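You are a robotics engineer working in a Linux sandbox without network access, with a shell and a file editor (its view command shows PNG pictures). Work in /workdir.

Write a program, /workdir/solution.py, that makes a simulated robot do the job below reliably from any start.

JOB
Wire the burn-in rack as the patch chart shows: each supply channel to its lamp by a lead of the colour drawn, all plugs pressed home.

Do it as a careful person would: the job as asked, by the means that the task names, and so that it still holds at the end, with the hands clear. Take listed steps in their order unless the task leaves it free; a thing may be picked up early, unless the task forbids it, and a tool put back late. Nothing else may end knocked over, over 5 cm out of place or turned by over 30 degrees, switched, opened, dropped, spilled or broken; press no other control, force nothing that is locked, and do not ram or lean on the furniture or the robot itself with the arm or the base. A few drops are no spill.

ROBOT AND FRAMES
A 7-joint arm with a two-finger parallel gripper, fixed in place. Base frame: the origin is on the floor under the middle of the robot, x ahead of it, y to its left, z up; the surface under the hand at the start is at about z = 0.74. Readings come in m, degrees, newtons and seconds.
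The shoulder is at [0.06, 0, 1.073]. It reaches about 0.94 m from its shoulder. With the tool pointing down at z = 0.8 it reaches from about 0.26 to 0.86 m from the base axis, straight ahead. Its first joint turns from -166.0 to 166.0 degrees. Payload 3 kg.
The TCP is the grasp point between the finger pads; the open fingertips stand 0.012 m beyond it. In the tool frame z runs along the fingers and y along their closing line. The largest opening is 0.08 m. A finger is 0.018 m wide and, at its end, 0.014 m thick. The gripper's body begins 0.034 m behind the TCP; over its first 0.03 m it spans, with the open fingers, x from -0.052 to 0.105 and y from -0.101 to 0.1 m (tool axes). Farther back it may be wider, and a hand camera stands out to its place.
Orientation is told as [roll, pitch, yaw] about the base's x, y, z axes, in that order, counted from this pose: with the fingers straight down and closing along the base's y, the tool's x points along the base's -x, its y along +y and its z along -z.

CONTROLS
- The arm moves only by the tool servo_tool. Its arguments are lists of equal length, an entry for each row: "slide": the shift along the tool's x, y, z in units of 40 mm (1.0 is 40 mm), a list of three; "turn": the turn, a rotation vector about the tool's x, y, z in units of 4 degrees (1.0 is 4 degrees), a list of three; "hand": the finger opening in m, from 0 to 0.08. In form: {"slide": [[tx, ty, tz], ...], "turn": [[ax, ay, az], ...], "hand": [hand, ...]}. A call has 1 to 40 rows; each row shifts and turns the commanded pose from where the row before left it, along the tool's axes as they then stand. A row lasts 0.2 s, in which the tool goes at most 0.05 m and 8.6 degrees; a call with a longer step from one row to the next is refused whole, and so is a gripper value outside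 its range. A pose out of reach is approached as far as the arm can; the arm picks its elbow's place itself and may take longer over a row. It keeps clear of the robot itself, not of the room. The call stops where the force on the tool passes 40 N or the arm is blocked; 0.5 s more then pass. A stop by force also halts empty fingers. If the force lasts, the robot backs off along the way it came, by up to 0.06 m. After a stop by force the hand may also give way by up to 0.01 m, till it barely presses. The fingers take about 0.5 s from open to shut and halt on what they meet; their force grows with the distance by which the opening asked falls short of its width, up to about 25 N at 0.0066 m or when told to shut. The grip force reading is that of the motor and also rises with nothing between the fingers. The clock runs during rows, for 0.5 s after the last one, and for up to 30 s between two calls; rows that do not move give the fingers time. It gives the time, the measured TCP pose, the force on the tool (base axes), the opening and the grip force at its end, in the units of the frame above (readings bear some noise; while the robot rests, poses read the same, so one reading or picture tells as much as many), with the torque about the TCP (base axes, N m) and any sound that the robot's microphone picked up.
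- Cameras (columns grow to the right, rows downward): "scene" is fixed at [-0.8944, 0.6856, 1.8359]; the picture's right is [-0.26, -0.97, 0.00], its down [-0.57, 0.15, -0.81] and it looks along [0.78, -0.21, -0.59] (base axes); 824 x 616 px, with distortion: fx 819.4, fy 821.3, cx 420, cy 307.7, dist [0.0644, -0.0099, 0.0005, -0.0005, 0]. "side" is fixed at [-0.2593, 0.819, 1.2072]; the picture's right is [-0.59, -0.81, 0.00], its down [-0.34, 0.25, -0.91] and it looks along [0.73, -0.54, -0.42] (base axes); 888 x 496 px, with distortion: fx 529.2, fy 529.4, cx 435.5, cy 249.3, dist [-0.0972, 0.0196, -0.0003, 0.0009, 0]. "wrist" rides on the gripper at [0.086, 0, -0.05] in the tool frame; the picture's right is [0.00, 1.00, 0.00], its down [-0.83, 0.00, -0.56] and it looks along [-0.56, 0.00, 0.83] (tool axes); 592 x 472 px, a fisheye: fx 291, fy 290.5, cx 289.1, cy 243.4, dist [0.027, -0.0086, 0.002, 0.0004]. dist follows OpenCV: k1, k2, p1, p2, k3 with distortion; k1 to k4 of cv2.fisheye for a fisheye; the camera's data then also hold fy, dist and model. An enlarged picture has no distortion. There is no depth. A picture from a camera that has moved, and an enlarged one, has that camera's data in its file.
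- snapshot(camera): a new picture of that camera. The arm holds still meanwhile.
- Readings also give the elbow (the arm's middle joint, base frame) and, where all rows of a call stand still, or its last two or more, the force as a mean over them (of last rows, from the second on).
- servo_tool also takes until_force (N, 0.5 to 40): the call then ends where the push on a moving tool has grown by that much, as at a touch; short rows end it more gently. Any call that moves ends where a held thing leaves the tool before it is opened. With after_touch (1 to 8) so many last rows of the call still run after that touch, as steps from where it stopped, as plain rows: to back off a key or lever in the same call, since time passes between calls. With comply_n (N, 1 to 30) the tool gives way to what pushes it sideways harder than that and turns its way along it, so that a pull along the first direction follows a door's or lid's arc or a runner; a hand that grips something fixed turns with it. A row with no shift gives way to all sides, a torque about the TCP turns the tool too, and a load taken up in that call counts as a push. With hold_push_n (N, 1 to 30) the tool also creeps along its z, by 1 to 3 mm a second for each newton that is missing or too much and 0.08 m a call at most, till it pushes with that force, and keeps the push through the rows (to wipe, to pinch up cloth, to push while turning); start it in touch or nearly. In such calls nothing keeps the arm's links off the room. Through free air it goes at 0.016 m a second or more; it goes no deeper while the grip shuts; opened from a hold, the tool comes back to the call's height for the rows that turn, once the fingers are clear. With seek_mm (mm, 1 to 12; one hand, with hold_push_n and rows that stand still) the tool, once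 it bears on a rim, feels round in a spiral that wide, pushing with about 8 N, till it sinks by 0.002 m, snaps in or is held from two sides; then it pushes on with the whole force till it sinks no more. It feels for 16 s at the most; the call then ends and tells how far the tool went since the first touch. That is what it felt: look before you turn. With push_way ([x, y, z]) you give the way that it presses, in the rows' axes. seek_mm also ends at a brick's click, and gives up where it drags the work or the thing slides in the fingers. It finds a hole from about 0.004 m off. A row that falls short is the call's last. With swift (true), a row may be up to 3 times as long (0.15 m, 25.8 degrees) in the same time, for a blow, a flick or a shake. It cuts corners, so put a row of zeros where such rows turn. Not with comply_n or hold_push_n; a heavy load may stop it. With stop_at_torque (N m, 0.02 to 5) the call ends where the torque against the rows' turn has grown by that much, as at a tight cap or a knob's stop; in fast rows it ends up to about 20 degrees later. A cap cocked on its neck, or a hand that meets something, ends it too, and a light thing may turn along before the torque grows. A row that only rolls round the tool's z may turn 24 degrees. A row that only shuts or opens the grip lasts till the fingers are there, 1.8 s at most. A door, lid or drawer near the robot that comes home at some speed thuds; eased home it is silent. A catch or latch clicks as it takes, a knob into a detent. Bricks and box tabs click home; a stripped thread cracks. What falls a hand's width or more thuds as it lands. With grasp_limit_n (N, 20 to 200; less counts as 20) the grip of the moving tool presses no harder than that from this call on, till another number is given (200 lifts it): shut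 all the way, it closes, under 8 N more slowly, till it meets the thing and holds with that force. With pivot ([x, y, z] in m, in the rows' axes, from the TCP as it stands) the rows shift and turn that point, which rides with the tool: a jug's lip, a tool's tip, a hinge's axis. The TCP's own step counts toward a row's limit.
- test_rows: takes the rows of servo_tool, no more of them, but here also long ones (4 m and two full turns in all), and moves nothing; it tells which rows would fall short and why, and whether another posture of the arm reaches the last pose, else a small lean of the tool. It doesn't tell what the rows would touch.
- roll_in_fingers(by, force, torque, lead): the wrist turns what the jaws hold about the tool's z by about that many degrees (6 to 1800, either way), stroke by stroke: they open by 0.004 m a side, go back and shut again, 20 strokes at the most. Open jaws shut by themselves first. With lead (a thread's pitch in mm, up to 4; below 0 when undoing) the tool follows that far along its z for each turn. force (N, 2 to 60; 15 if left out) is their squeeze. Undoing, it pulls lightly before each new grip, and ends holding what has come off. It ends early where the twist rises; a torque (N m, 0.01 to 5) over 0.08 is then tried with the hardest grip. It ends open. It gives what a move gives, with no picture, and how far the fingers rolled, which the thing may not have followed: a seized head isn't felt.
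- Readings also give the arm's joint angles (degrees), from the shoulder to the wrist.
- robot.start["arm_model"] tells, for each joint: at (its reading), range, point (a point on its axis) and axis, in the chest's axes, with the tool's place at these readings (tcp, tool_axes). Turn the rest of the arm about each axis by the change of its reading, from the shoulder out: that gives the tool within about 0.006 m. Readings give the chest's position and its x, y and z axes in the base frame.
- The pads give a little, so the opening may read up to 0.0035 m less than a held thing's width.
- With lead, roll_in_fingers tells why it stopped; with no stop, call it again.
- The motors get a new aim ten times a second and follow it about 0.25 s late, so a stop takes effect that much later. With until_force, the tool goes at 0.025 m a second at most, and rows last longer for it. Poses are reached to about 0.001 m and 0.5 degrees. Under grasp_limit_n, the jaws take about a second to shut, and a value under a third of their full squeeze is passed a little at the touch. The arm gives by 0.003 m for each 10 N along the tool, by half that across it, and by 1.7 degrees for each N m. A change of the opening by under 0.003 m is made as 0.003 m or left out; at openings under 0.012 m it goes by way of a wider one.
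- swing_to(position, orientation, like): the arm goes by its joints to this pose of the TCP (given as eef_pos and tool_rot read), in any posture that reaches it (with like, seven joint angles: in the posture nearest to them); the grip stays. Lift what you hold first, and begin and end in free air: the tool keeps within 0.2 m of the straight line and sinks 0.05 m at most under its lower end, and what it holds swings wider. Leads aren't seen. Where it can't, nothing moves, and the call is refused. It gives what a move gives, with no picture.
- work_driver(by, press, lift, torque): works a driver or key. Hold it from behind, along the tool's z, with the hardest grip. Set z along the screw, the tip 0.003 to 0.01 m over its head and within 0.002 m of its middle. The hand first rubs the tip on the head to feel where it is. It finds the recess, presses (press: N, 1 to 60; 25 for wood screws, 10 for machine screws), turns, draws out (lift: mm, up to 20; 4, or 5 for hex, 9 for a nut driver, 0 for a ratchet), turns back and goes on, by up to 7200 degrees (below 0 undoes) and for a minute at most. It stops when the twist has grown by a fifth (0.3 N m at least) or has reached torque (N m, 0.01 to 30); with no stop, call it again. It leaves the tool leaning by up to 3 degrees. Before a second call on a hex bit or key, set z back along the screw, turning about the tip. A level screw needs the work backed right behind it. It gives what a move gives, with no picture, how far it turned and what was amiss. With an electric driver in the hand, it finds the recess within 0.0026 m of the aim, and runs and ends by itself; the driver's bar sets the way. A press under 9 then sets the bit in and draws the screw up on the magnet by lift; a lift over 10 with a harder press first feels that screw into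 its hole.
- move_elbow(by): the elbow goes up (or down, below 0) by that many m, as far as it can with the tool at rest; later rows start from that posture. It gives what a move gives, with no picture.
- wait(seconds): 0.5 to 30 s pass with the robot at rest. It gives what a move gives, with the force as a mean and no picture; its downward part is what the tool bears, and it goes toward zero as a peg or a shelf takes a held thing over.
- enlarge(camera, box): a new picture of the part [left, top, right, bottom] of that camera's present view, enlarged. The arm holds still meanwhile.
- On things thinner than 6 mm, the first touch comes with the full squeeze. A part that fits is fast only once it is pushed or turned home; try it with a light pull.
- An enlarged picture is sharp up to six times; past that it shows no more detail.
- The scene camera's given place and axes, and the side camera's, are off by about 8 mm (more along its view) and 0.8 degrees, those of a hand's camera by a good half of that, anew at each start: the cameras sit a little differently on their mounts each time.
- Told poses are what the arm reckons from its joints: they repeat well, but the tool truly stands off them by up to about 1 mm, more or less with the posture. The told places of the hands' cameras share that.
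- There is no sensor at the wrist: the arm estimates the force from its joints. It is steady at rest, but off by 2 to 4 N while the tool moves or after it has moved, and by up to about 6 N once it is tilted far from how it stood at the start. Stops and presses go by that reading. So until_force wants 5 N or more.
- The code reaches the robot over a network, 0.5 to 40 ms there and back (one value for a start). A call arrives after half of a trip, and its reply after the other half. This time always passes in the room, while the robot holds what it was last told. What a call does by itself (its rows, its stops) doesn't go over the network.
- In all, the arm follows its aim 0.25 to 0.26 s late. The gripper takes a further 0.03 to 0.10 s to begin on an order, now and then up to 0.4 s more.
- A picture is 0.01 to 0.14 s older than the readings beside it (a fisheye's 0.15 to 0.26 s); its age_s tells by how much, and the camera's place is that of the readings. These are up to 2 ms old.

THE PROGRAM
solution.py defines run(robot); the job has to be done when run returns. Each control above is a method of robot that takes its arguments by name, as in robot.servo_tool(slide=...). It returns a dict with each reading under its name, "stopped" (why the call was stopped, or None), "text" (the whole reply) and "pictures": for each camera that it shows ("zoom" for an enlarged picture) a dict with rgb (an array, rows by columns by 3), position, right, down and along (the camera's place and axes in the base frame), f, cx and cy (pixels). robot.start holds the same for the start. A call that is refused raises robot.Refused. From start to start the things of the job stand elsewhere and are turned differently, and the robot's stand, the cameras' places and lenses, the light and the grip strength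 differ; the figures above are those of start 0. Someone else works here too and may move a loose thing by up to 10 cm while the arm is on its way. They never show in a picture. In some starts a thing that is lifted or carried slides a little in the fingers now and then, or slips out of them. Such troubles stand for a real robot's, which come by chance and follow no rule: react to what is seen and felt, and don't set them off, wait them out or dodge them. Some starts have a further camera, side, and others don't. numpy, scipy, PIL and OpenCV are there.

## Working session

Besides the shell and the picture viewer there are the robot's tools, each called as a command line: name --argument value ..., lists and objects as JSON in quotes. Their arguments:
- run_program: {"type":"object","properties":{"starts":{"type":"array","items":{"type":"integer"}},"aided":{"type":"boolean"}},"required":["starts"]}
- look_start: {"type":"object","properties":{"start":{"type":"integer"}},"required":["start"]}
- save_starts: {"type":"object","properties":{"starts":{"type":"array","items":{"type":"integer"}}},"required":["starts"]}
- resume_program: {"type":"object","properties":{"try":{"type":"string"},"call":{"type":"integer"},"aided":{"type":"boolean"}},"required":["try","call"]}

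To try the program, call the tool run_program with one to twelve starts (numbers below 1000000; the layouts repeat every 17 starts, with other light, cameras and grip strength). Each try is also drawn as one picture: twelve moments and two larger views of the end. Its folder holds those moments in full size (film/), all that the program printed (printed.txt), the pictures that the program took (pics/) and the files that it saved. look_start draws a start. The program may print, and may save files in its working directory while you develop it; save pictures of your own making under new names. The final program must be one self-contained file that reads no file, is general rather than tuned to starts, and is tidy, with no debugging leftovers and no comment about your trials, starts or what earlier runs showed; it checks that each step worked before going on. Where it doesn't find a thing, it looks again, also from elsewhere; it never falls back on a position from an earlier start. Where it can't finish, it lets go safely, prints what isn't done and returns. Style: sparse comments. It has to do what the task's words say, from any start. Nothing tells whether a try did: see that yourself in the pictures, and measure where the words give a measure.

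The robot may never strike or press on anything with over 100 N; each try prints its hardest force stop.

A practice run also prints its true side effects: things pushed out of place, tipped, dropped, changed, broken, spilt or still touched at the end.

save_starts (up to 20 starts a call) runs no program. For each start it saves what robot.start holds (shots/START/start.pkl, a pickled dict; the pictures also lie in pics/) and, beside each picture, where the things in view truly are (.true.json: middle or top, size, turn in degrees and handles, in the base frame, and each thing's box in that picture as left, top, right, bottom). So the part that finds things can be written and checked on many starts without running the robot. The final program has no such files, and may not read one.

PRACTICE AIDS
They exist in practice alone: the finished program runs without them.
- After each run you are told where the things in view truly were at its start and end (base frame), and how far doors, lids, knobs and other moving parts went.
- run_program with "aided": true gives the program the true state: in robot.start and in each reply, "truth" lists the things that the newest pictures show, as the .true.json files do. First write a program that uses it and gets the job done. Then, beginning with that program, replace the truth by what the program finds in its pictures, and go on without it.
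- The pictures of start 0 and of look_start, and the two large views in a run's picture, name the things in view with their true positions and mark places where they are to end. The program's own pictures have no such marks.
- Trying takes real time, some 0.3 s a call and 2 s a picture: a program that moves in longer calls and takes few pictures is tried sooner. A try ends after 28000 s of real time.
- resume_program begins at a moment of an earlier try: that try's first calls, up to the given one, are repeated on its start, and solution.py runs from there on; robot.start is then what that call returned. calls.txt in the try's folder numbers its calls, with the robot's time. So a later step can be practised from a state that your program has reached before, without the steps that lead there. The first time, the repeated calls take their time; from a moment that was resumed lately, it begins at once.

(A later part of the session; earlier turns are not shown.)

View /workdir/view/a.png

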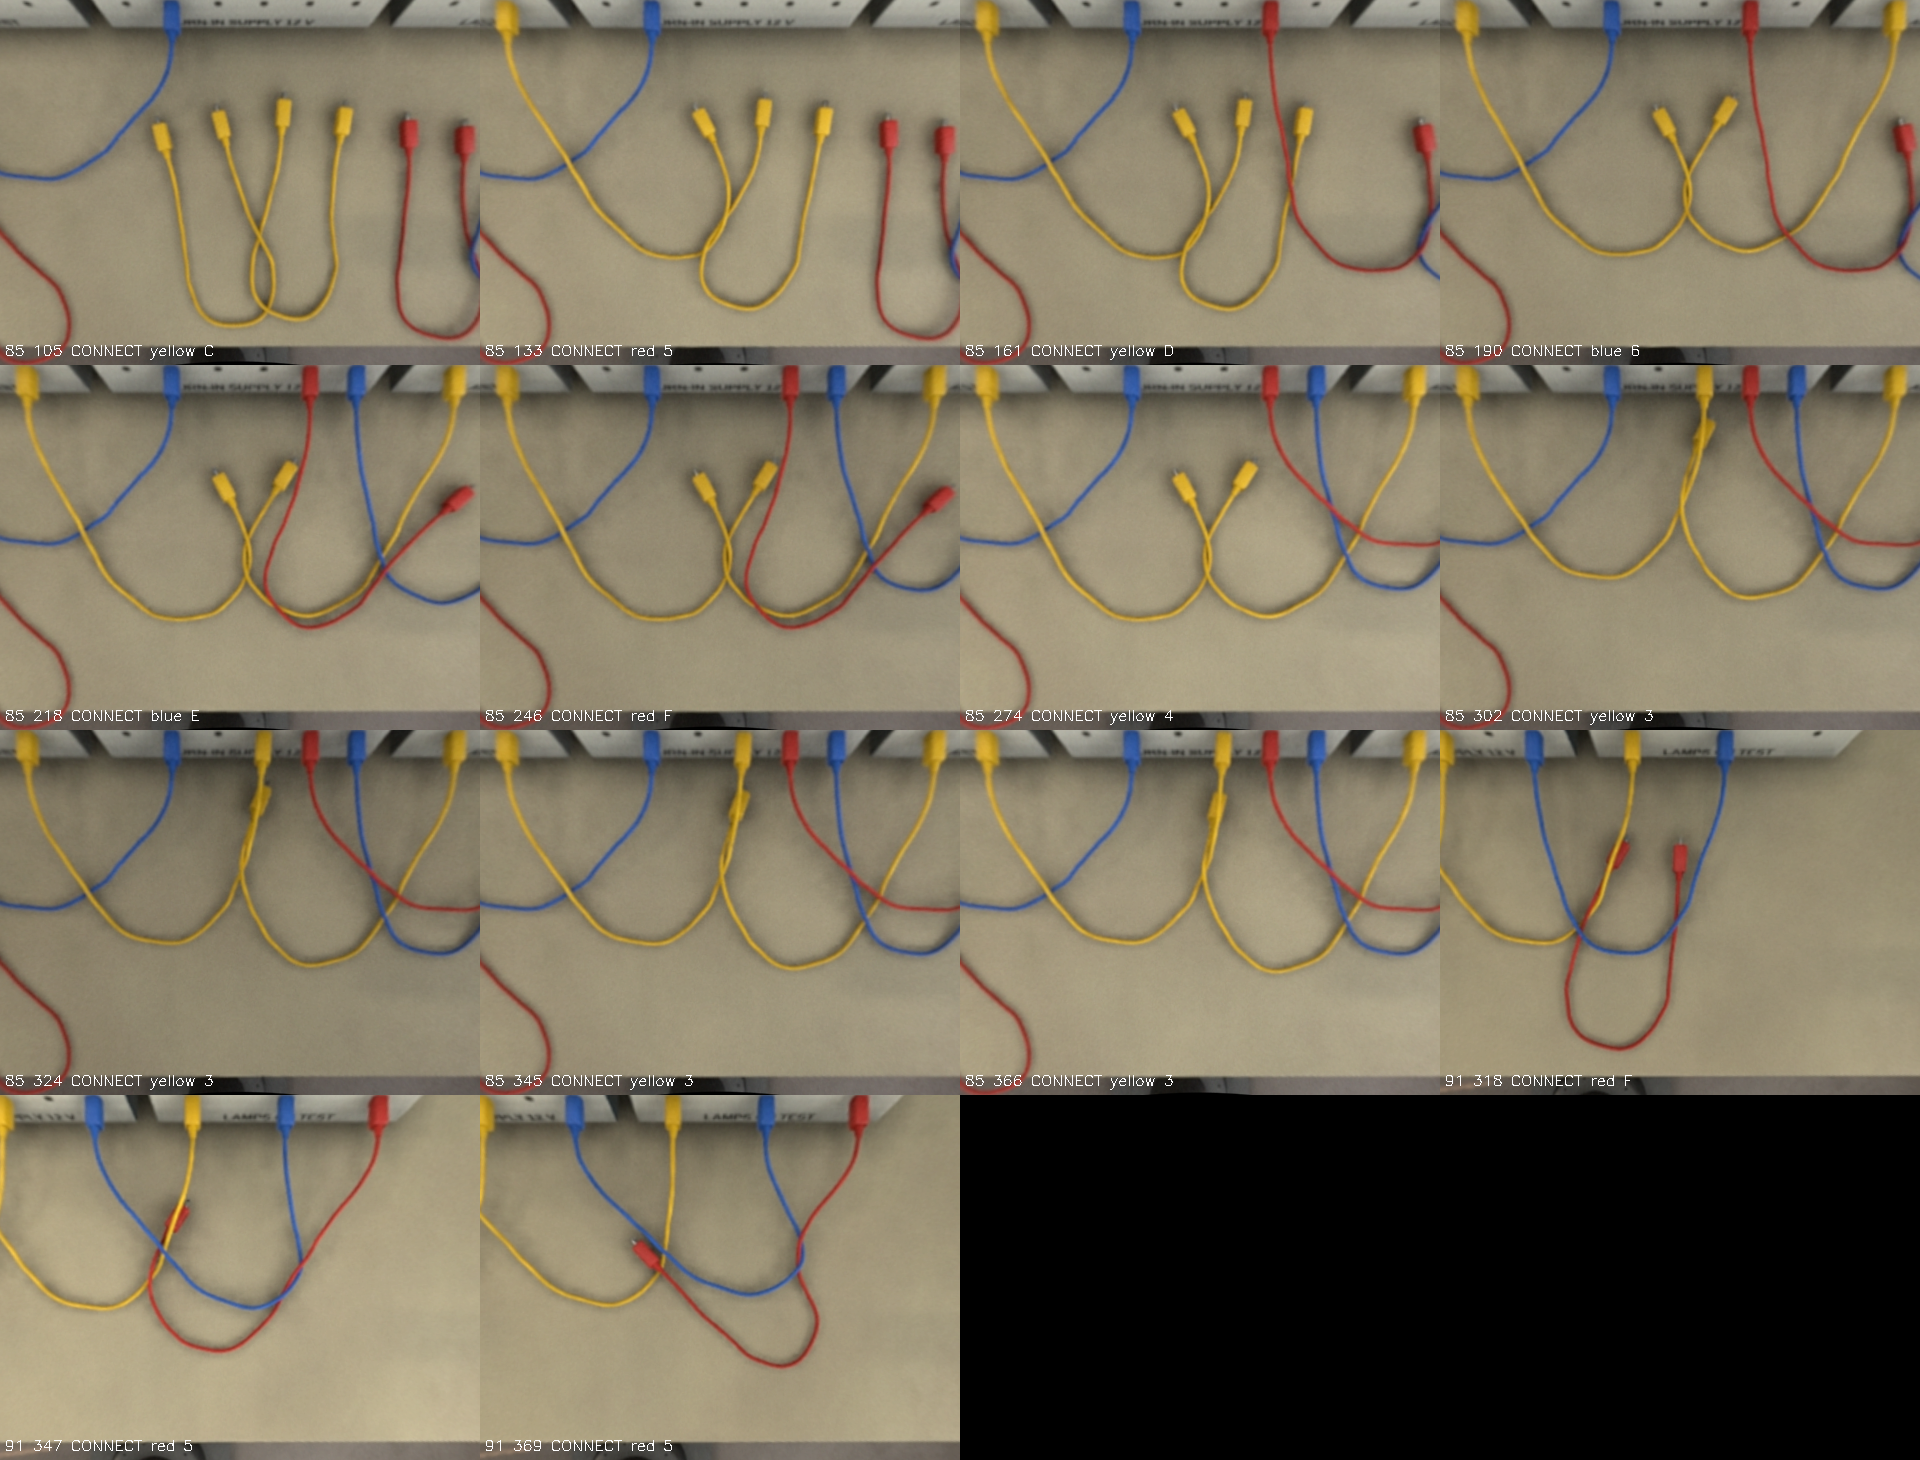

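```bash
cd /workdir && for f in runs/00[7-9]*/log.txt runs/01*/log.txt; do grep -A7 "ASIDE" $f | awk -v f=$(echo $f | cut -c6-17) '/ASIDE/{printf "\n%s %s\n   ", f, $0; next} /#/{match($0,/gap [0-9.]+/); g=substr($0,RSTART,RLENGTH); match($0,/to \[[^]]*\]/); t=substr($0,RSTART+3,RLENGTH-3); gsub(/ +/," ",t); printf "%s %s%s; ", t, g, (/FAILED/?" FAIL":"")}' ; done | cut -c1-260
```

```text
007_start1/l   ASIDE [-102.66  -30.34    5.86] yaw 28 slide [-18.59  -9.77   0.  ] cost 24.5 to [-100.     73.99    7.  ]
   [-205.3 138.8 72. ] gap 26.2; [-186.7 148.6 13. ] gap 26.0 FAIL; [-204.3 138.6 14. ] gap 33.6; [-205. 139.6 82. ] gap 34.0; [-204.8 139.2 150. ] gap 34.0; [-130 220 270] gap 34.0; [-130 0 270] gap 34.0; 
007_start1/l   ASIDE [-102.44  -30.4     5.63] yaw 29 slide [-18.39 -10.14   0.  ] cost 24.0 to [-100.     73.65    7.  ]
   [-205. 138.3 72. ] gap 26.0; [-186.6 148.4 13. ] gap 26.2; [-186.6 148.7 13.2] gap 3.2; [-206.7 67.7 15. ] gap 3.2; [-206.7 67.8 14.7] gap 16.3; [-207.2 67.7 82. ] gap 16.3; [-207.2 67.3 150. ] gap 16.3; 
007_start1/l   ASIDE [-36.92 -35.37   6.  ] yaw 38 slide [0. 0. 0.] cost 12.1 to [-115.     84.82    7.  ]
   [-159.2 94.6 72. ] gap 26.2; [-159.2 94.6 13. ] gap 26.2; [-159.3 94.5 12.9] gap 2.5; [-166.1 86.9 15. ] gap 2.5; [-166.2 86.9 14.9] gap 15.4; [-166.4 86.7 82. ] gap 15.4; [-166. 87. 150.] gap 15.4; 
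008_start2/l   ASIDE [-101.6    32.37    6.5 ] yaw -31 slide [-24.07  14.3    0.  ] cost 22.7 to [-100.    -70.06    7.  ]
   [-210. -128.2 72. ] gap 26.1; [-210. -128.2 13.7] gap 26.1; [-185.9 -142.5 13.7] gap 26.1; [-185.9 -142.5 13.4] gap 2.9; [-205.8 -56.9 15.7] gap 2.9; [-205.9 -56.7 15.8] gap 15.9; [-206. -56.7 82. ] gap 15.9; 
008_start3/l   ASIDE [-35.2   36.92   7.11] yaw -43 slide [11.06 22.42 11.5 ] cost 18.1 to [-130.     86.92    7.  ]
   [-95.6 176.2 72. ] gap 26.1; [-95.6 176.2 25.9] gap 26.1; [-106.6 153.8 25.9] gap 26.1; [-106.6 153.8 14.4] gap 26.1; [-106.3 153.8 14.8] gap 0.0; [-106.3 153.5 15. ] gap 15.8; [-106.1 153.4 82. ] gap 15.8; 
008_start3/l   ASIDE [-30.79  20.04  10.68] yaw -31 slide [12.47 20.5  11.5 ] cost 16.0 to [-130.     76.27    7.  ]
   [-80.4 162.3 72. ] gap 26.1; [-80.4 162.3 31.4] gap 26.1; [-92.8 141.8 31.4] gap 25.7; [-92.8 141.8 19.9] gap 26.1; [-92.8 141.9 19.7] gap 3.3; [-166.7 75.6 21.9] gap 3.0 FAIL; [-137.5 99.7 30.3] gap 15.8; 
008_start3/l   ASIDE [-36.41   6.99   6.12] yaw 8 slide [  2.16 -15.85  11.5 ] cost 17.3 to [-100.    127.88    7.  ]
   [-59. 74.4 72. ] gap 25.7; [-59. 74.4 25.8] gap 25.7; [-61.2 90.3 25.8] gap 25.7; [-61.2 90.3 14.3] gap 25.7; [-61.2 90.4 14.8] gap 2.3; [-137.1 128.6 16.3] gap 2.3; [-136.9 128.9 16.4] gap 16.2; 
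008_start3/l   ASIDE [-41.56  29.53   6.11] yaw -26 slide [0. 0. 0.] cost 8.0 to [-100.    -69.04    7.  ]
   [ -86.4 -144.6 72. ] gap 26.4; [ -86.4 -144.6 13.7] gap 26.4; [ -86.3 -144.4 14. ] gap 2.6; [-150.8 -73.2 15.7] gap 2.6; [-150.7 -73.2 15.8] gap 15.2; [-149.9 -73.6 82. ] gap 14.9; [-149.1 -74.2 150. ] gap 15.8; 
010_start58/   ASIDE [-59.24 -27.16   5.96] yaw 28 slide [0. 0. 0.] cost 10.0 to [-160.   260.4    7. ]
   [-204. 204. 72.] gap 26.2; [-204. 204. 13.7] gap 26.2; [-203.9 204.3 13.5] gap 2.6; [-225.2 260.4 15.7] gap 2.6; [-225.2 260.5 15.6] gap 25.7; [-225.3 260.3 82. ] gap 25.7; [-225.3 260.2 150. ] gap 25.7; 
010_start60/   ASIDE [-29.63 -22.33   5.95] yaw 37 slide [0. 0. 0.] cost 6.0 to [-100.    332.08    7.  ]
   [-124.1 310.2 72. ] gap 25.8; [-124.1 310.2 13.7] gap 25.8; [-124.1 310.2 13.6] gap 2.9; [-137.1 332.1 15.7] gap 2.9; [-137.1 331.8 15.8] gap 25.8; [-137.2 331.1 82. ] gap 25.8; [-137.3 331.1 150. ] gap 25.8; 
010_start60/   ASIDE [-106.49   11.67    5.9 ] yaw -1 slide [0. 0. 0.] cost 16.9 to [-100.   328.2    7. ]
   [-150.3 279.9 72. ] gap 26.4; [-150.3 279.9 13.7] gap 26.4; [-150.3 280.3 13.7] gap 3.0; [-207.1 327.5 15.7] gap 3.0; [-207.2 327.4 15.5] gap 25.9; [-207.1 327.3 82. ] gap 25.9; [-207.1 327.2 150. ] gap 25.9; 
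010_start60/   ASIDE [-60.39 -49.12  14.04] yaw 25 slide [0. 0. 0.] cost 20.3 to [-100.    217.66    7.  ]
   [-117. 169.3 72. ] gap 25.8; [-117. 169.3 24.2] gap 25.8; [-117.2 169.6 24.1] gap 3.5; [-177.5 225.3 26.2] gap 3.4 FAIL; [-131.4 185.8 34.8] gap 26.4; [-131.8 185.8 82. ] gap 26.4; [-131.7 185.3 150. ] gap 26.4; 
010_start60/   ASIDE [-28.51   5.13  26.56] yaw 23 slide [0. 0. 0.] cost 6.0 to [-100.    209.31    7.  ]
   [-66.4 214.6 72. ] gap 25.9; [-66.4 214.6 41.4] gap 25.9; [-66.5 214.9 41.5] gap 3.2; [-128. 202.1 43.4] gap 3.0; [-127.9 202.1 43.6] gap 26.1; [-127.7 202.1 82. ] gap 26.1; [-128.4 201.9 150. ] gap 26.1; 
010_start60/   ASIDE [-13.55  59.65  27.02] yaw -43 slide [0. 0. 0.] cost 13.0 to [-100.    179.99    7.  ]
   [-91.2 134.4 72. ] gap 26.1; [-91.2 134.4 38.6] gap 26.1; [-91.3 134.2 38.6] gap 2.9; [-161.1 177.8 40.6] gap 2.9; [-161. 177.8 40.3] gap 25.8; [-161. 177.9 82. ] gap 25.8; [-161.5 177.4 150. ] gap 25.8; 
010_start60/   ASIDE [-26.94   7.54  28.17] yaw 8 slide [0. 0. 0.] cost 9.8 to [-145.     42.64    7.  ]
   [-57.3 141.1 72. ] gap 26.1; [-57.3 141.1 42.7] gap 26.1; [-57.4 141.1 42.5] gap 3.0; [-172.4 37.2 44.7] gap 3.0; [-172.4 37.1 44.6] gap 25.9; [-172.5 36.9 82. ] gap 25.9; [-172.2 37.1 150. ] gap 25.9; 
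011_start63/   ASIDE [-106.3    -7.2     6.14] yaw 5 slide [0. 0. 0.] cost 16.0 to [-100.    -69.77    7.  ]
   [-237.6 -182. 72. ] gap 26.2; [-237.6 -182. 13.7] gap 26.2; [-237.9 -181.8 13.3] gap 3.2; [-206.5 -66.7 15.7] gap 3.2; [-206.2 -66.9 15.6] gap 26.2; [-206.1 -67.1 82. ] gap 26.2; [-206. -67.1 150. ] gap 26.2; 
011_start66/   ASIDE [-99.09  38.91   6.14] yaw -254 slide [-9.92 33.57  0.  ] cost 31.0 to [-100.    -72.39    7.  ]
   [-198.4 -119.7 72. ] gap 26.0; [-198.4 -119.7 13.7] gap 26.0 FAIL; [-198.2 -119.7 16.4] gap 26.0; [-188.5 -153.3 13.7] gap 26.0 FAIL; [-195.8 -127.7 16.4] gap 26.0; [-195.8 -127.7 16.4] gap 30.0; [-195.6 -128. 82. ] gap 30.0; 
011_start66/   ASIDE [-98.29  39.89   5.11] yaw -4 slide [-13.96   1.04   0.  ] cost 30.7 to [-100.    -72.85    7.  ]
   [-201.6 -151.6 72. ] gap 26.0; [-201.6 -151.6 13.7] gap 25.9 FAIL; [-200.7 -151.7 18.2] gap 26.0; [-187.7 -152.6 13.7] gap 26.0 FAIL; [-197.8 -152.3 18.1] gap 26.0; [-197.8 -152.3 18.1] gap 29.8; [-197.5 -152. 82. ] gap 30.0; 
011_start66/   ASIDE [-98.27  41.55   6.05] yaw -64 slide [ 30.93 -62.79   0.  ] cost 31.4 to [-100.    -72.58    7.  ]
   [-156.1 -213.7 72. ] gap 26.0; [-156.1 -213.7 13.7] gap 26.0; [-187. -150.9 13.7] gap 25.9; [-186.9 -150.4 13.9] gap 0.0; [-187. -150.1 13.6] gap 25.4; [-186.5 -150. 82. ] gap 25.4; [-185.6 -150.3 150. ] gap 26.0; 
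011_start66/   ASIDE [-49.56  -3.86  17.58] yaw 7 slide [0. 0. 0.] cost 15.9 to [-100.    -50.01    7.  ]
   [-121.1 -84.2 72. ] gap 26.0; [-121.1 -84.2 30.6] gap 26.0; [-120.8 -84.2 30.8] gap 4.3; [-149.7 -50.7 32.6] gap 4.3 FAIL; [-125.8 -76.3 39.5] gap 26.3; [-127.6 -76.7 82. ] gap 26.3; [-127.3 -77. 150. ] gap 26.3; 
011_start66/   ASIDE [-48.84  -9.53  17.05] yaw 8 slide [6.94 0.93 0.  ] cost 21.7 to [-100.    -41.95    7.  ]
   [-117.5 -79.4 72. ] gap 26.3; [-117.5 -79.4 29.6] gap 26.3; [-124.4 -80.3 29.6] gap 26.3; [-124.3 -80. 29.6] gap 6.1; [-149.7 -39.8 31.6] gap 6.0 FAIL; [-128.1 -72.3 39. ] gap 26.0; [-127.5 -72.3 82. ] gap 26.0; 
011_start66/   ASIDE [-89.75 -18.69  12.85] yaw -110 slide [-16.64 -46.09   0.  ] cost 31.2 to [-100.    -40.94    7.  ]
   [-182.2 -134.5 72. ] gap 26.0; [-182.2 -134.5 25.6] gap 26.0; [-165.6 -88.4 25.6] gap 26.0; [-165.7 -88.5 25.6] gap 4.0; [-191. -52.4 27.6] gap 4.0 FAIL; [-169.8 -80.5 35.2] gap 26.0; [-171.1 -79.5 82. ] gap 26.0; 
011_start66/   ASIDE [-50.55   1.63  11.23] yaw -2 slide [ 7.   -0.23  0.  ] cost 25.0 to [-100.    -37.86    7.  ]
   [-121.4 -81. 72. ] gap 26.0; [-121.4 -81. 23.5] gap 26.0; [-128.4 -80.8 23.5] gap 26.0; [-128.4 -80.8 23.2] gap 4.6; [-150.6 -37.9 25.5] gap 4.6 FAIL; [-132.1 -69.4 33.3] gap 25.6; [-132.1 -69.4 82. ] gap 25.6; 
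011_start66/   ASIDE [-50.52   1.79  14.11] yaw -2 slide [0. 0. 0.] cost 33.1 to [-100.   -107.17    7.  ]
   [-119.3 -59.9 72. ] gap 26.0; [-119.3 -59.9 27.3] gap 26.0; [-119.4 -59.8 27.2] gap 4.7; [-150.6 -107.2 29.3] gap 5.2 FAIL; [-123.8 -68.8 36.3] gap 26.2; [-125.3 -68.8 82. ] gap 26.2; [-125.7 -69.2 150. ] gap 26.2; 
011_start67/   ASIDE [-53.75  35.47  13.01] yaw -36 slide [0. 0. 0.] cost 26.4 to [-100.   -225.04    7.  ]
   [-107.2 -175. 72. ] gap 26.5; [-107.2 -175. 23. ] gap 26.5; [-107.1 -174.9 22.8] gap 4.1; [-164.4 -224.3 25. ] gap 4.1 FAIL; [-113.6 -182.2 31.8] gap 26.2; [-114.2 -182. 82. ] gap 26.2; [-114.7 -182.1 150. ] gap 26.2; 
011_start67/   ASIDE [-42.3   27.19  13.8 ] yaw -33 slide [-17.66  11.36   0.  ] cost 21.4 to [-100.   -226.41    7.  ]
   [-114.9 -172.6 72. ] gap 26.2; [-114.9 -172.6 23.7] gap 26.2; [ -97.3 -183.9 23.7] gap 26.2; [ -97.4 -183.8 23.9] gap 4.8; [-150.3 -226.4 25.7] gap 4.8 FAIL; [ -99.7 -187.1 32.2] gap 25.8; [ -99.6 -187. 82. ] gap 25.8; 
011_start67/   ASIDE [-68.9   36.91  13.79] yaw -35 slide [0. 0. 0.] cost 19.2 to [-100.   -220.75    7.  ]
   [-120.3 -169.2 72. ] gap 25.8; [-120.3 -169.2 23.6] gap 25.8; [-120.4 -169. 23.9] gap 3.4; [-177.9 -214.6 25.6] gap 3.4 FAIL; [-127.8 -178.1 33.4] gap 26.2; [-128.8 -178. 82. ] gap 26.2; [-129.4 -178.1 150. ] gap 26.2; 
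011_start67/   ASIDE [-54.6   33.81  12.96] yaw -38 slide [0. 0. 0.] cost 20.0 to [-100.   -225.28    7.  ]
   [-110.4 -176.6 72. ] gap 26.2; [-110.4 -176.6 23.4] gap 26.2; [-110.3 -176.6 23.3] gap 3.4; [-164.2 -222.5 25.4] gap 3.4 FAIL; [-114.2 -182.2 32.9] gap 26.5; [-116. -181.8 82. ] gap 26.5; [-116.2 -181.7 150. ] gap 26.5; 
012_start70/   ASIDE [-71.28  67.28   5.68] yaw -58 slide [ 29.33 -47.7    0.  ] cost 39.6 to [-115.   -317.95    7.  ]
   [-129.7 -193.1 72. ] gap 26.2; [-129.7 -193.1 13.7] gap 26.2; [-159. -145.3 13.7] gap 26.2; [-158.9 -145.1 14.2] gap 0.0; [-158.9 -144.9 14.5] gap 25.9; [-158.7 -145.1 82. ] gap 25.9; [-159.2 -145.2 150. ] gap 25.9; 
012_start80/   ASIDE [-19.1   61.9   11.36] yaw -248 slide [-26.46  64.81   0.  ] cost 29.4 to [-100.   -258.73    7.  ]
   [-141.6 -71.1 72. ] gap 26.2; [-141.6 -71.1 20.2] gap 26.2; [-115.1 -135.9 20.2] gap 26.2; [-114.8 -135.9 20.4] gap 0.0; [-114.6 -135.9 20.6] gap 25.8; [-114.4 -136.1 82. ] gap 26.0; [-115.1 -135.5 150. ] gap 26.0; 
012_start80/   ASIDE [-14.18  60.92  22.66] yaw -28 slide [-6.18  3.29  0.  ] cost 21.8 to [-100.   -252.23    7.  ]
   [ -91.5 -171.8 72. ] gap 26.0; [ -91.5 -171.8 32.9] gap 26.0; [ -85.4 -175.1 32.9] gap 26.0; [ -85.4 -175. 32.7] gap 3.9; [-162. -260.5 34.9] gap 3.9 FAIL; [ -93.9 -188.2 42.4] gap 25.8; [ -93. -188.4 82. ] gap 25.8; 
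012_start80/   ASIDE [-51.03  37.6   20.32] yaw -33 slide [0. 0. 0.] cost 28.3 to [-100.   -245.88    7.  ]
   [ -93.4 -178. 72. ] gap 25.8; [ -93.4 -178. 31.2] gap 25.8; [ -93.4 -177.9 30.9] gap 3.6; [-163.1 -251.5 33.2] gap 3.7 FAIL; [ -99.3 -187.7 40.7] gap 25.7; [ -99.5 -187.5 82. ] gap 25.7; [-100.4 -187.4 150. ] gap 25.7; 
012_start80/   ASIDE [-40.36  30.8   10.91] yaw 1 slide [0. 0. 0.] cost 14.7 to [-100.   -237.78    7.  ]
   [ -68. -191.6 72. ] gap 25.7; [ -68. -191.6 19.6] gap 25.7; [ -68.2 -191.6 19.4] gap 2.6; [-150.7 -240.6 21.6] gap 2.6; [-150.5 -240.7 21.5] gap 26.5; [-150.2 -240.8 82. ] gap 26.5; [-150.4 -240.6 150. ] gap 26.5; 
012_start80/   ASIDE [-62.58  21.81  42.91] yaw 40 slide [42.7  36.23  0.  ] cost 31.4 to [-100.   -163.85    7.  ]
   [-92.3 -61.1 72. ] gap 26.2; [-92.3 -61.1 50. ] gap 26.2; [-135. -97.4 50. ] gap 26.2; [-135.5 -97.5 50.1] gap 2.6; [-144.5 -212.9 52. ] gap 2.6; [-144.4 -212.8 52.1] gap 26.4; [-144. -212.4 82. ] gap 26.4; 
012_start80/   ASIDE [-7.69 34.27 33.86] yaw 26 slide [18.8   9.36  0.  ] cost 14.3 to [-190.    -81.48    7.  ]
   [ -88.1 -157.9 72. ] gap 26.2; [ -88.1 -157.9 43.9] gap 26.2; [-106.9 -167.3 43.9] gap 26.2; [-106.7 -167.2 44.1] gap 2.6; [-224.6 -87.5 45.9] gap 2.6 FAIL; [-156.4 -131.3 52.2] gap 24.7; [-154.9 -130.9 82. ] gap 24.1; 
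012_start80/   ASIDE [ -8.34 -42.93  68.11] yaw 26 slide [0. 0. 0.] cost 14.0 to [-160.    -44.16    7.  ]
   [-110.5 -146.4 77.4] gap 26.0; [-110.5 -146.4 77.4] gap 26.2; [-110.4 -146.1 77.5] gap 0.0; [-110.7 -146.3 77.5] gap 26.0; [-111. -146.6 87.6] gap 26.0; [-111.3 -146.4 150. ] gap 26.0; [-115. -220. 270.] gap 26.0; 
012_start80/   ASIDE [ 1.36 -2.67 12.38] yaw -35 slide [-57.35  40.13   0.  ] cost 92.1 to [-130.   -270.18    7.  ]
   [-138.5 -200.2 72. ] gap 35.2; [-135.5 -202.4 29.4] gap 35.2; [ -78.1 -242.5 29.4] gap 35.0; [ -78.2 -242. 29.3] gap 12.8; [-132.1 -272.4 31.4] gap 12.8 FAIL; [-105.7 -255.1 36.3] gap 25.7; [-106.5 -253.5 82. ] gap 25.7; 
012_start84/   ASIDE [-34.33  37.98   6.09] yaw -18 slide [-20.7  -18.54  11.5 ] cost 21.6 to [-160.   -304.18    7.  ]
   [-102.2 -374. 72. ] gap 26.2; [-102.2 -374. 25.2] gap 26.2; [ -81.5 -355.4 25.2] gap 26.2; [ -81.5 -355.4 13.7] gap 26.2; [ -81.4 -355.5 14. ] gap 2.3; [-211.2 -304.2 15.7] gap 2.3; [-211. -304.1 15.7] gap 26.2; 
013_start85/   ASIDE [-60.09  21.02  18.76] yaw -13 slide [-6.81  1.62  0.  ] cost 14.2 to [-130.    -53.77    7.  ]
   [-112.4 -0.7 72. ] gap 25.8; [-112.4 -0.7 28. ] gap 25.8; [-105.6 -2.3 28. ] gap 25.8; [-105.6 -2. 27.7] gap 3.4; [-193.3 -60.1 30. ] gap 3.4 FAIL; [-111.2 -8.1 37.2] gap 25.5; [-112. -8.3 82. ] gap 25.5; 
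013_start85/   ASIDE [-61.8   18.88  14.23] yaw -10 slide [0. 0. 0.] cost 19.4 to [-130.    -50.39    7.  ]
   [-109.5 -1.3 72. ] gap 25.5; [-109.5 -1.3 23.2] gap 25.5; [-109.3 -1.1 23.6] gap 3.4; [-194.4 -55.3 25.2] gap 3.4 FAIL; [-114.9 -6.7 32.1] gap 25.5; [-116.3 -5.6 82. ] gap 25.5; [-116. -6. 150.] gap 25.5; 
013_start85/   ASIDE [-99.45  31.5    5.35] yaw -28 slide [0. 0. 0.] cost 17.2 to [-130.    -49.27    7.  ]
   [-151.2 12.1 72. ] gap 25.5; [-151.2 12.1 13.7] gap 25.5 FAIL; [-150.9 12.4 15.7] gap 25.5; [-150.9 12.4 15.7] gap 0.0; [-150.9 12.3 15.5] gap 25.8; [-151. 12.4 82. ] gap 25.8; [-150.8 11.7 150. ] gap 25.8; 
013_start91/   ASIDE [-97.77  21.05   5.39] yaw 29 slide [-12.23  -6.81   0.  ] cost 20.7 to [-100.   -236.35    7.  ]
   [-210.6 -162.3 72. ] gap 26.2; [-210.6 -162.3 13.7] gap 26.2; [-198.4 -155.5 13.7] gap 26.2; [-198.3 -155.5 13.3] gap 2.2; [-193.2 -272.6 15.7] gap 2.2; [-193.4 -272.6 16. ] gap 26.2; [-193.4 -272.6 82. ] gap 26.2; 
```

```bash
cd /workdir && grep -l "resum\|find_rack" dev/*.py; ls runs | tr '\n' ' '; head -5 runs/013_start85/calls.txt; sed -n '298,306p' runs/013_start85/calls.txt | cut -c1-150; head -30 dev/e4.py; grep -n "inspect\|CONNECT\|ASIDE" runs/011_start6[67]/log.txt | grep -B2 ASIDE | cut -c1-150
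```

```text
dev/e4.py
dev/x1.py
002_start0 003_start0 003_start1 003_start14 003_start16 004_start0 006_start1 006_start10 006_start14 007_start0 007_start1 007_start10 008_start0 008_start2 008_start3 008_start4 008_start5 008_start6 009_start4 009_start5 010_start54 010_start55 010_start56 010_start58 010_start59 010_start60 011_start62 011_start63 011_start64 011_start65 011_start66 011_start67 011_start77 012_start68 012_start70 012_start80 012_start81 012_start83 012_start84 013_start85 013_start86 013_start87 013_start91 013_start97 013_start99 1 3.3 s servo_tool
2 3.3 s snapshot
3 5.1 s servo_tool
4 5.1 s snapshot
5 7.2 s servo_tool
298 536.6 s snapshot
299 538.7 s servo_tool
300 538.7 s snapshot
301 540.9 s servo_tool
302 540.9 s snapshot
303 552.7 s servo_tool
304 552.7 s snapshot
305 554.5 s servo_tool
306 554.5 s snapshot
def run(robot):
    arm = Arm(Spy(robot))
    find_rack(arm)
    views = survey_rack(arm)
    dbg('frame', arm.origin, bearing(arm.turn[:,0]))
    labels = socket_labels(views)
    rows = read_chart(arm, labels)
    print([(SOCKET_NAMES[a], SOCKET_NAMES[b], c) for a, b, c in rows or []], arm.origin)
    for y in (220, 0, -220):
        arm.go((-155, y, 270), hand_axes(0, -15), rest=3); arm.look()
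runs/011_start66/log.txt:329:CONNECT red [ -88.95 -192.39    6.75] 5 try 1
runs/011_start66/log.txt:334:  inspect 326 [ -89.36 -192.2     7.56] yaw -14 pitch 1 [0.73, 0.56, 0.69, 0.79] 
runs/011_start66/log.txt:336:  ASIDE [-99.09  38.91   6.14] yaw -254 slide [-9.92 33.57  0.  ] cost 31.0 to [-100.    -72.39    7.  ]
runs/011_start66/log.txt:352:CONNECT red [ -88.6  -192.85    6.83] 5 try 2
runs/011_start66/log.txt:357:  inspect 348 [ -89.36 -192.49    8.59] yaw -14 pitch -1 [0.76, 0.58, 0.68, 0.77] 
runs/011_start66/log.txt:359:  ASIDE [-98.29  39.89   5.11] yaw -4 slide [-13.96   1.04   0.  ] cost 30.7 to [-100.    -72.85    7.  ]
runs/011_start66/log.txt:375:CONNECT red [ -88.49 -192.58    7.18] 5 try 3
runs/011_start66/log.txt:380:  inspect 370 [ -88.77 -192.48    7.65] yaw -17 pitch 0 [0.71, 0.51, 0.69, 0.74] 
runs/011_start66/log.txt:382:  ASIDE [-98.27  41.55   6.05] yaw -64 slide [ 30.93 -62.79   0.  ] cost 31.4 to [-100.    -72.58    7.  ]
--
runs/011_start66/log.txt:480:CONNECT red [-72.01 -80.01  14.05] F try 1
runs/011_start66/log.txt:485:  inspect 470 [-71.57 -80.32  13.04] yaw 4 pitch -15 [0.83, 0.82, 0.88, 0.77] 
runs/011_start66/log.txt:487:  ASIDE [-49.56  -3.86  17.58] yaw 7 slide [0. 0. 0.] cost 15.9 to [-100.    -50.01    7.  ]
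runs/011_start66/log.txt:502:CONNECT red [-75.03 -71.95  10.83] F try 2
runs/011_start66/log.txt:507:  inspect 491 [-75.6  -70.77  12.51] yaw 13 pitch -14 [0.75, 0.73, 0.57, 0.88] 
runs/011_start66/log.txt:509:  ASIDE [-48.84  -9.53  17.05] yaw 8 slide [6.94 0.93 0.  ] cost 21.7 to [-100.    -41.95    7.  ]
runs/011_start66/log.txt:525:CONNECT red [-74.98 -70.94   9.88] F try 3
runs/011_start66/log.txt:530:  inspect 513 [-75.85 -69.69  12.71] yaw 11 pitch -15 [0.72, 0.73, 0.55, 0.88] 
runs/011_start66/log.txt:532:  ASIDE [-89.75 -18.69  12.85] yaw -110 slide [-16.64 -46.09   0.  ] cost 31.2 to [-100.    -40.94    7.  ]
runs/011_start66/log.txt:548:CONNECT red [-78.39 -82.86  12.85] F try 4
runs/011_start66/log.txt:553:  inspect 535 [-77.84 -82.42  12.27] yaw -2 pitch -13 [0.72, 0.77, 0.78, 0.68] 
runs/011_start66/log.txt:555:  ASIDE [-50.55   1.63  11.23] yaw -2 slide [ 7.   -0.23  0.  ] cost 25.0 to [-100.    -37.86    7.  ]
--
runs/011_start66/log.txt:614:CONNECT red [-68.49 -62.17  12.17] F try 7
runs/011_start66/log.txt:619:  inspect 600 [-68.73 -61.71  13.15] yaw -2 pitch -9 [0.74, 0.74, 0.64, 0.65] 
runs/011_start66/log.txt:621:  ASIDE [-50.52   1.79  14.11] yaw -2 slide [0. 0. 0.] cost 33.1 to [-100.   -107.17    7.  ]
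--
runs/011_start67/log.txt:361:CONNECT red [ -53.35 -210.04    8.88] 5 try 1
runs/011_start67/log.txt:366:  inspect 356 [ -53.43 -210.43   10.03] yaw -33 pitch -13 [0.86, 0.81, 0.81, 0.9] 
runs/011_start67/log.txt:368:  ASIDE [-53.75  35.47  13.01] yaw -36 slide [0. 0. 0.] cost 26.4 to [-100.   -225.04    7.  ]
runs/011_start67/log.txt:383:CONNECT red [ -54.8  -211.41    8.92] 5 try 2
runs/011_start67/log.txt:388:  inspect 377 [ -54.97 -211.12    9.94] yaw -33 pitch -14 [0.88, 0.77, 0.82, 0.88] 
runs/011_start67/log.txt:390:  ASIDE [-42.3   27.19  13.8 ] yaw -33 slide [-17.66  11.36   0.  ] cost 21.4 to [-100.   -226.41    7.  ]
runs/011_start67/log.txt:406:CONNECT red [ -51.46 -205.75    8.91] 5 try 3
runs/011_start67/log.txt:411:  inspect 399 [ -51.41 -206.1     9.84] yaw -24 pitch -13 [0.78, 0.7, 0.81, 0.95] 
runs/011_start67/log.txt:413:  ASIDE [-68.9   36.91  13.79] yaw -35 slide [0. 0. 0.] cost 19.2 to [-100.   -220.75    7.  ]
runs/011_start67/log.txt:428:CONNECT red [ -56.39 -210.28   10.44] 5 try 4
runs/011_start67/log.txt:433:  inspect 420 [ -55.84 -210.44   10.41] yaw -29 pitch -14 [0.91, 0.8, 0.85, 0.91] 
runs/011_start67/log.txt:435:  ASIDE [-54.6   33.81  12.96] yaw -38 slide [0. 0. 0.] cost 20.0 to [-100.   -225.28    7.  ]
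```

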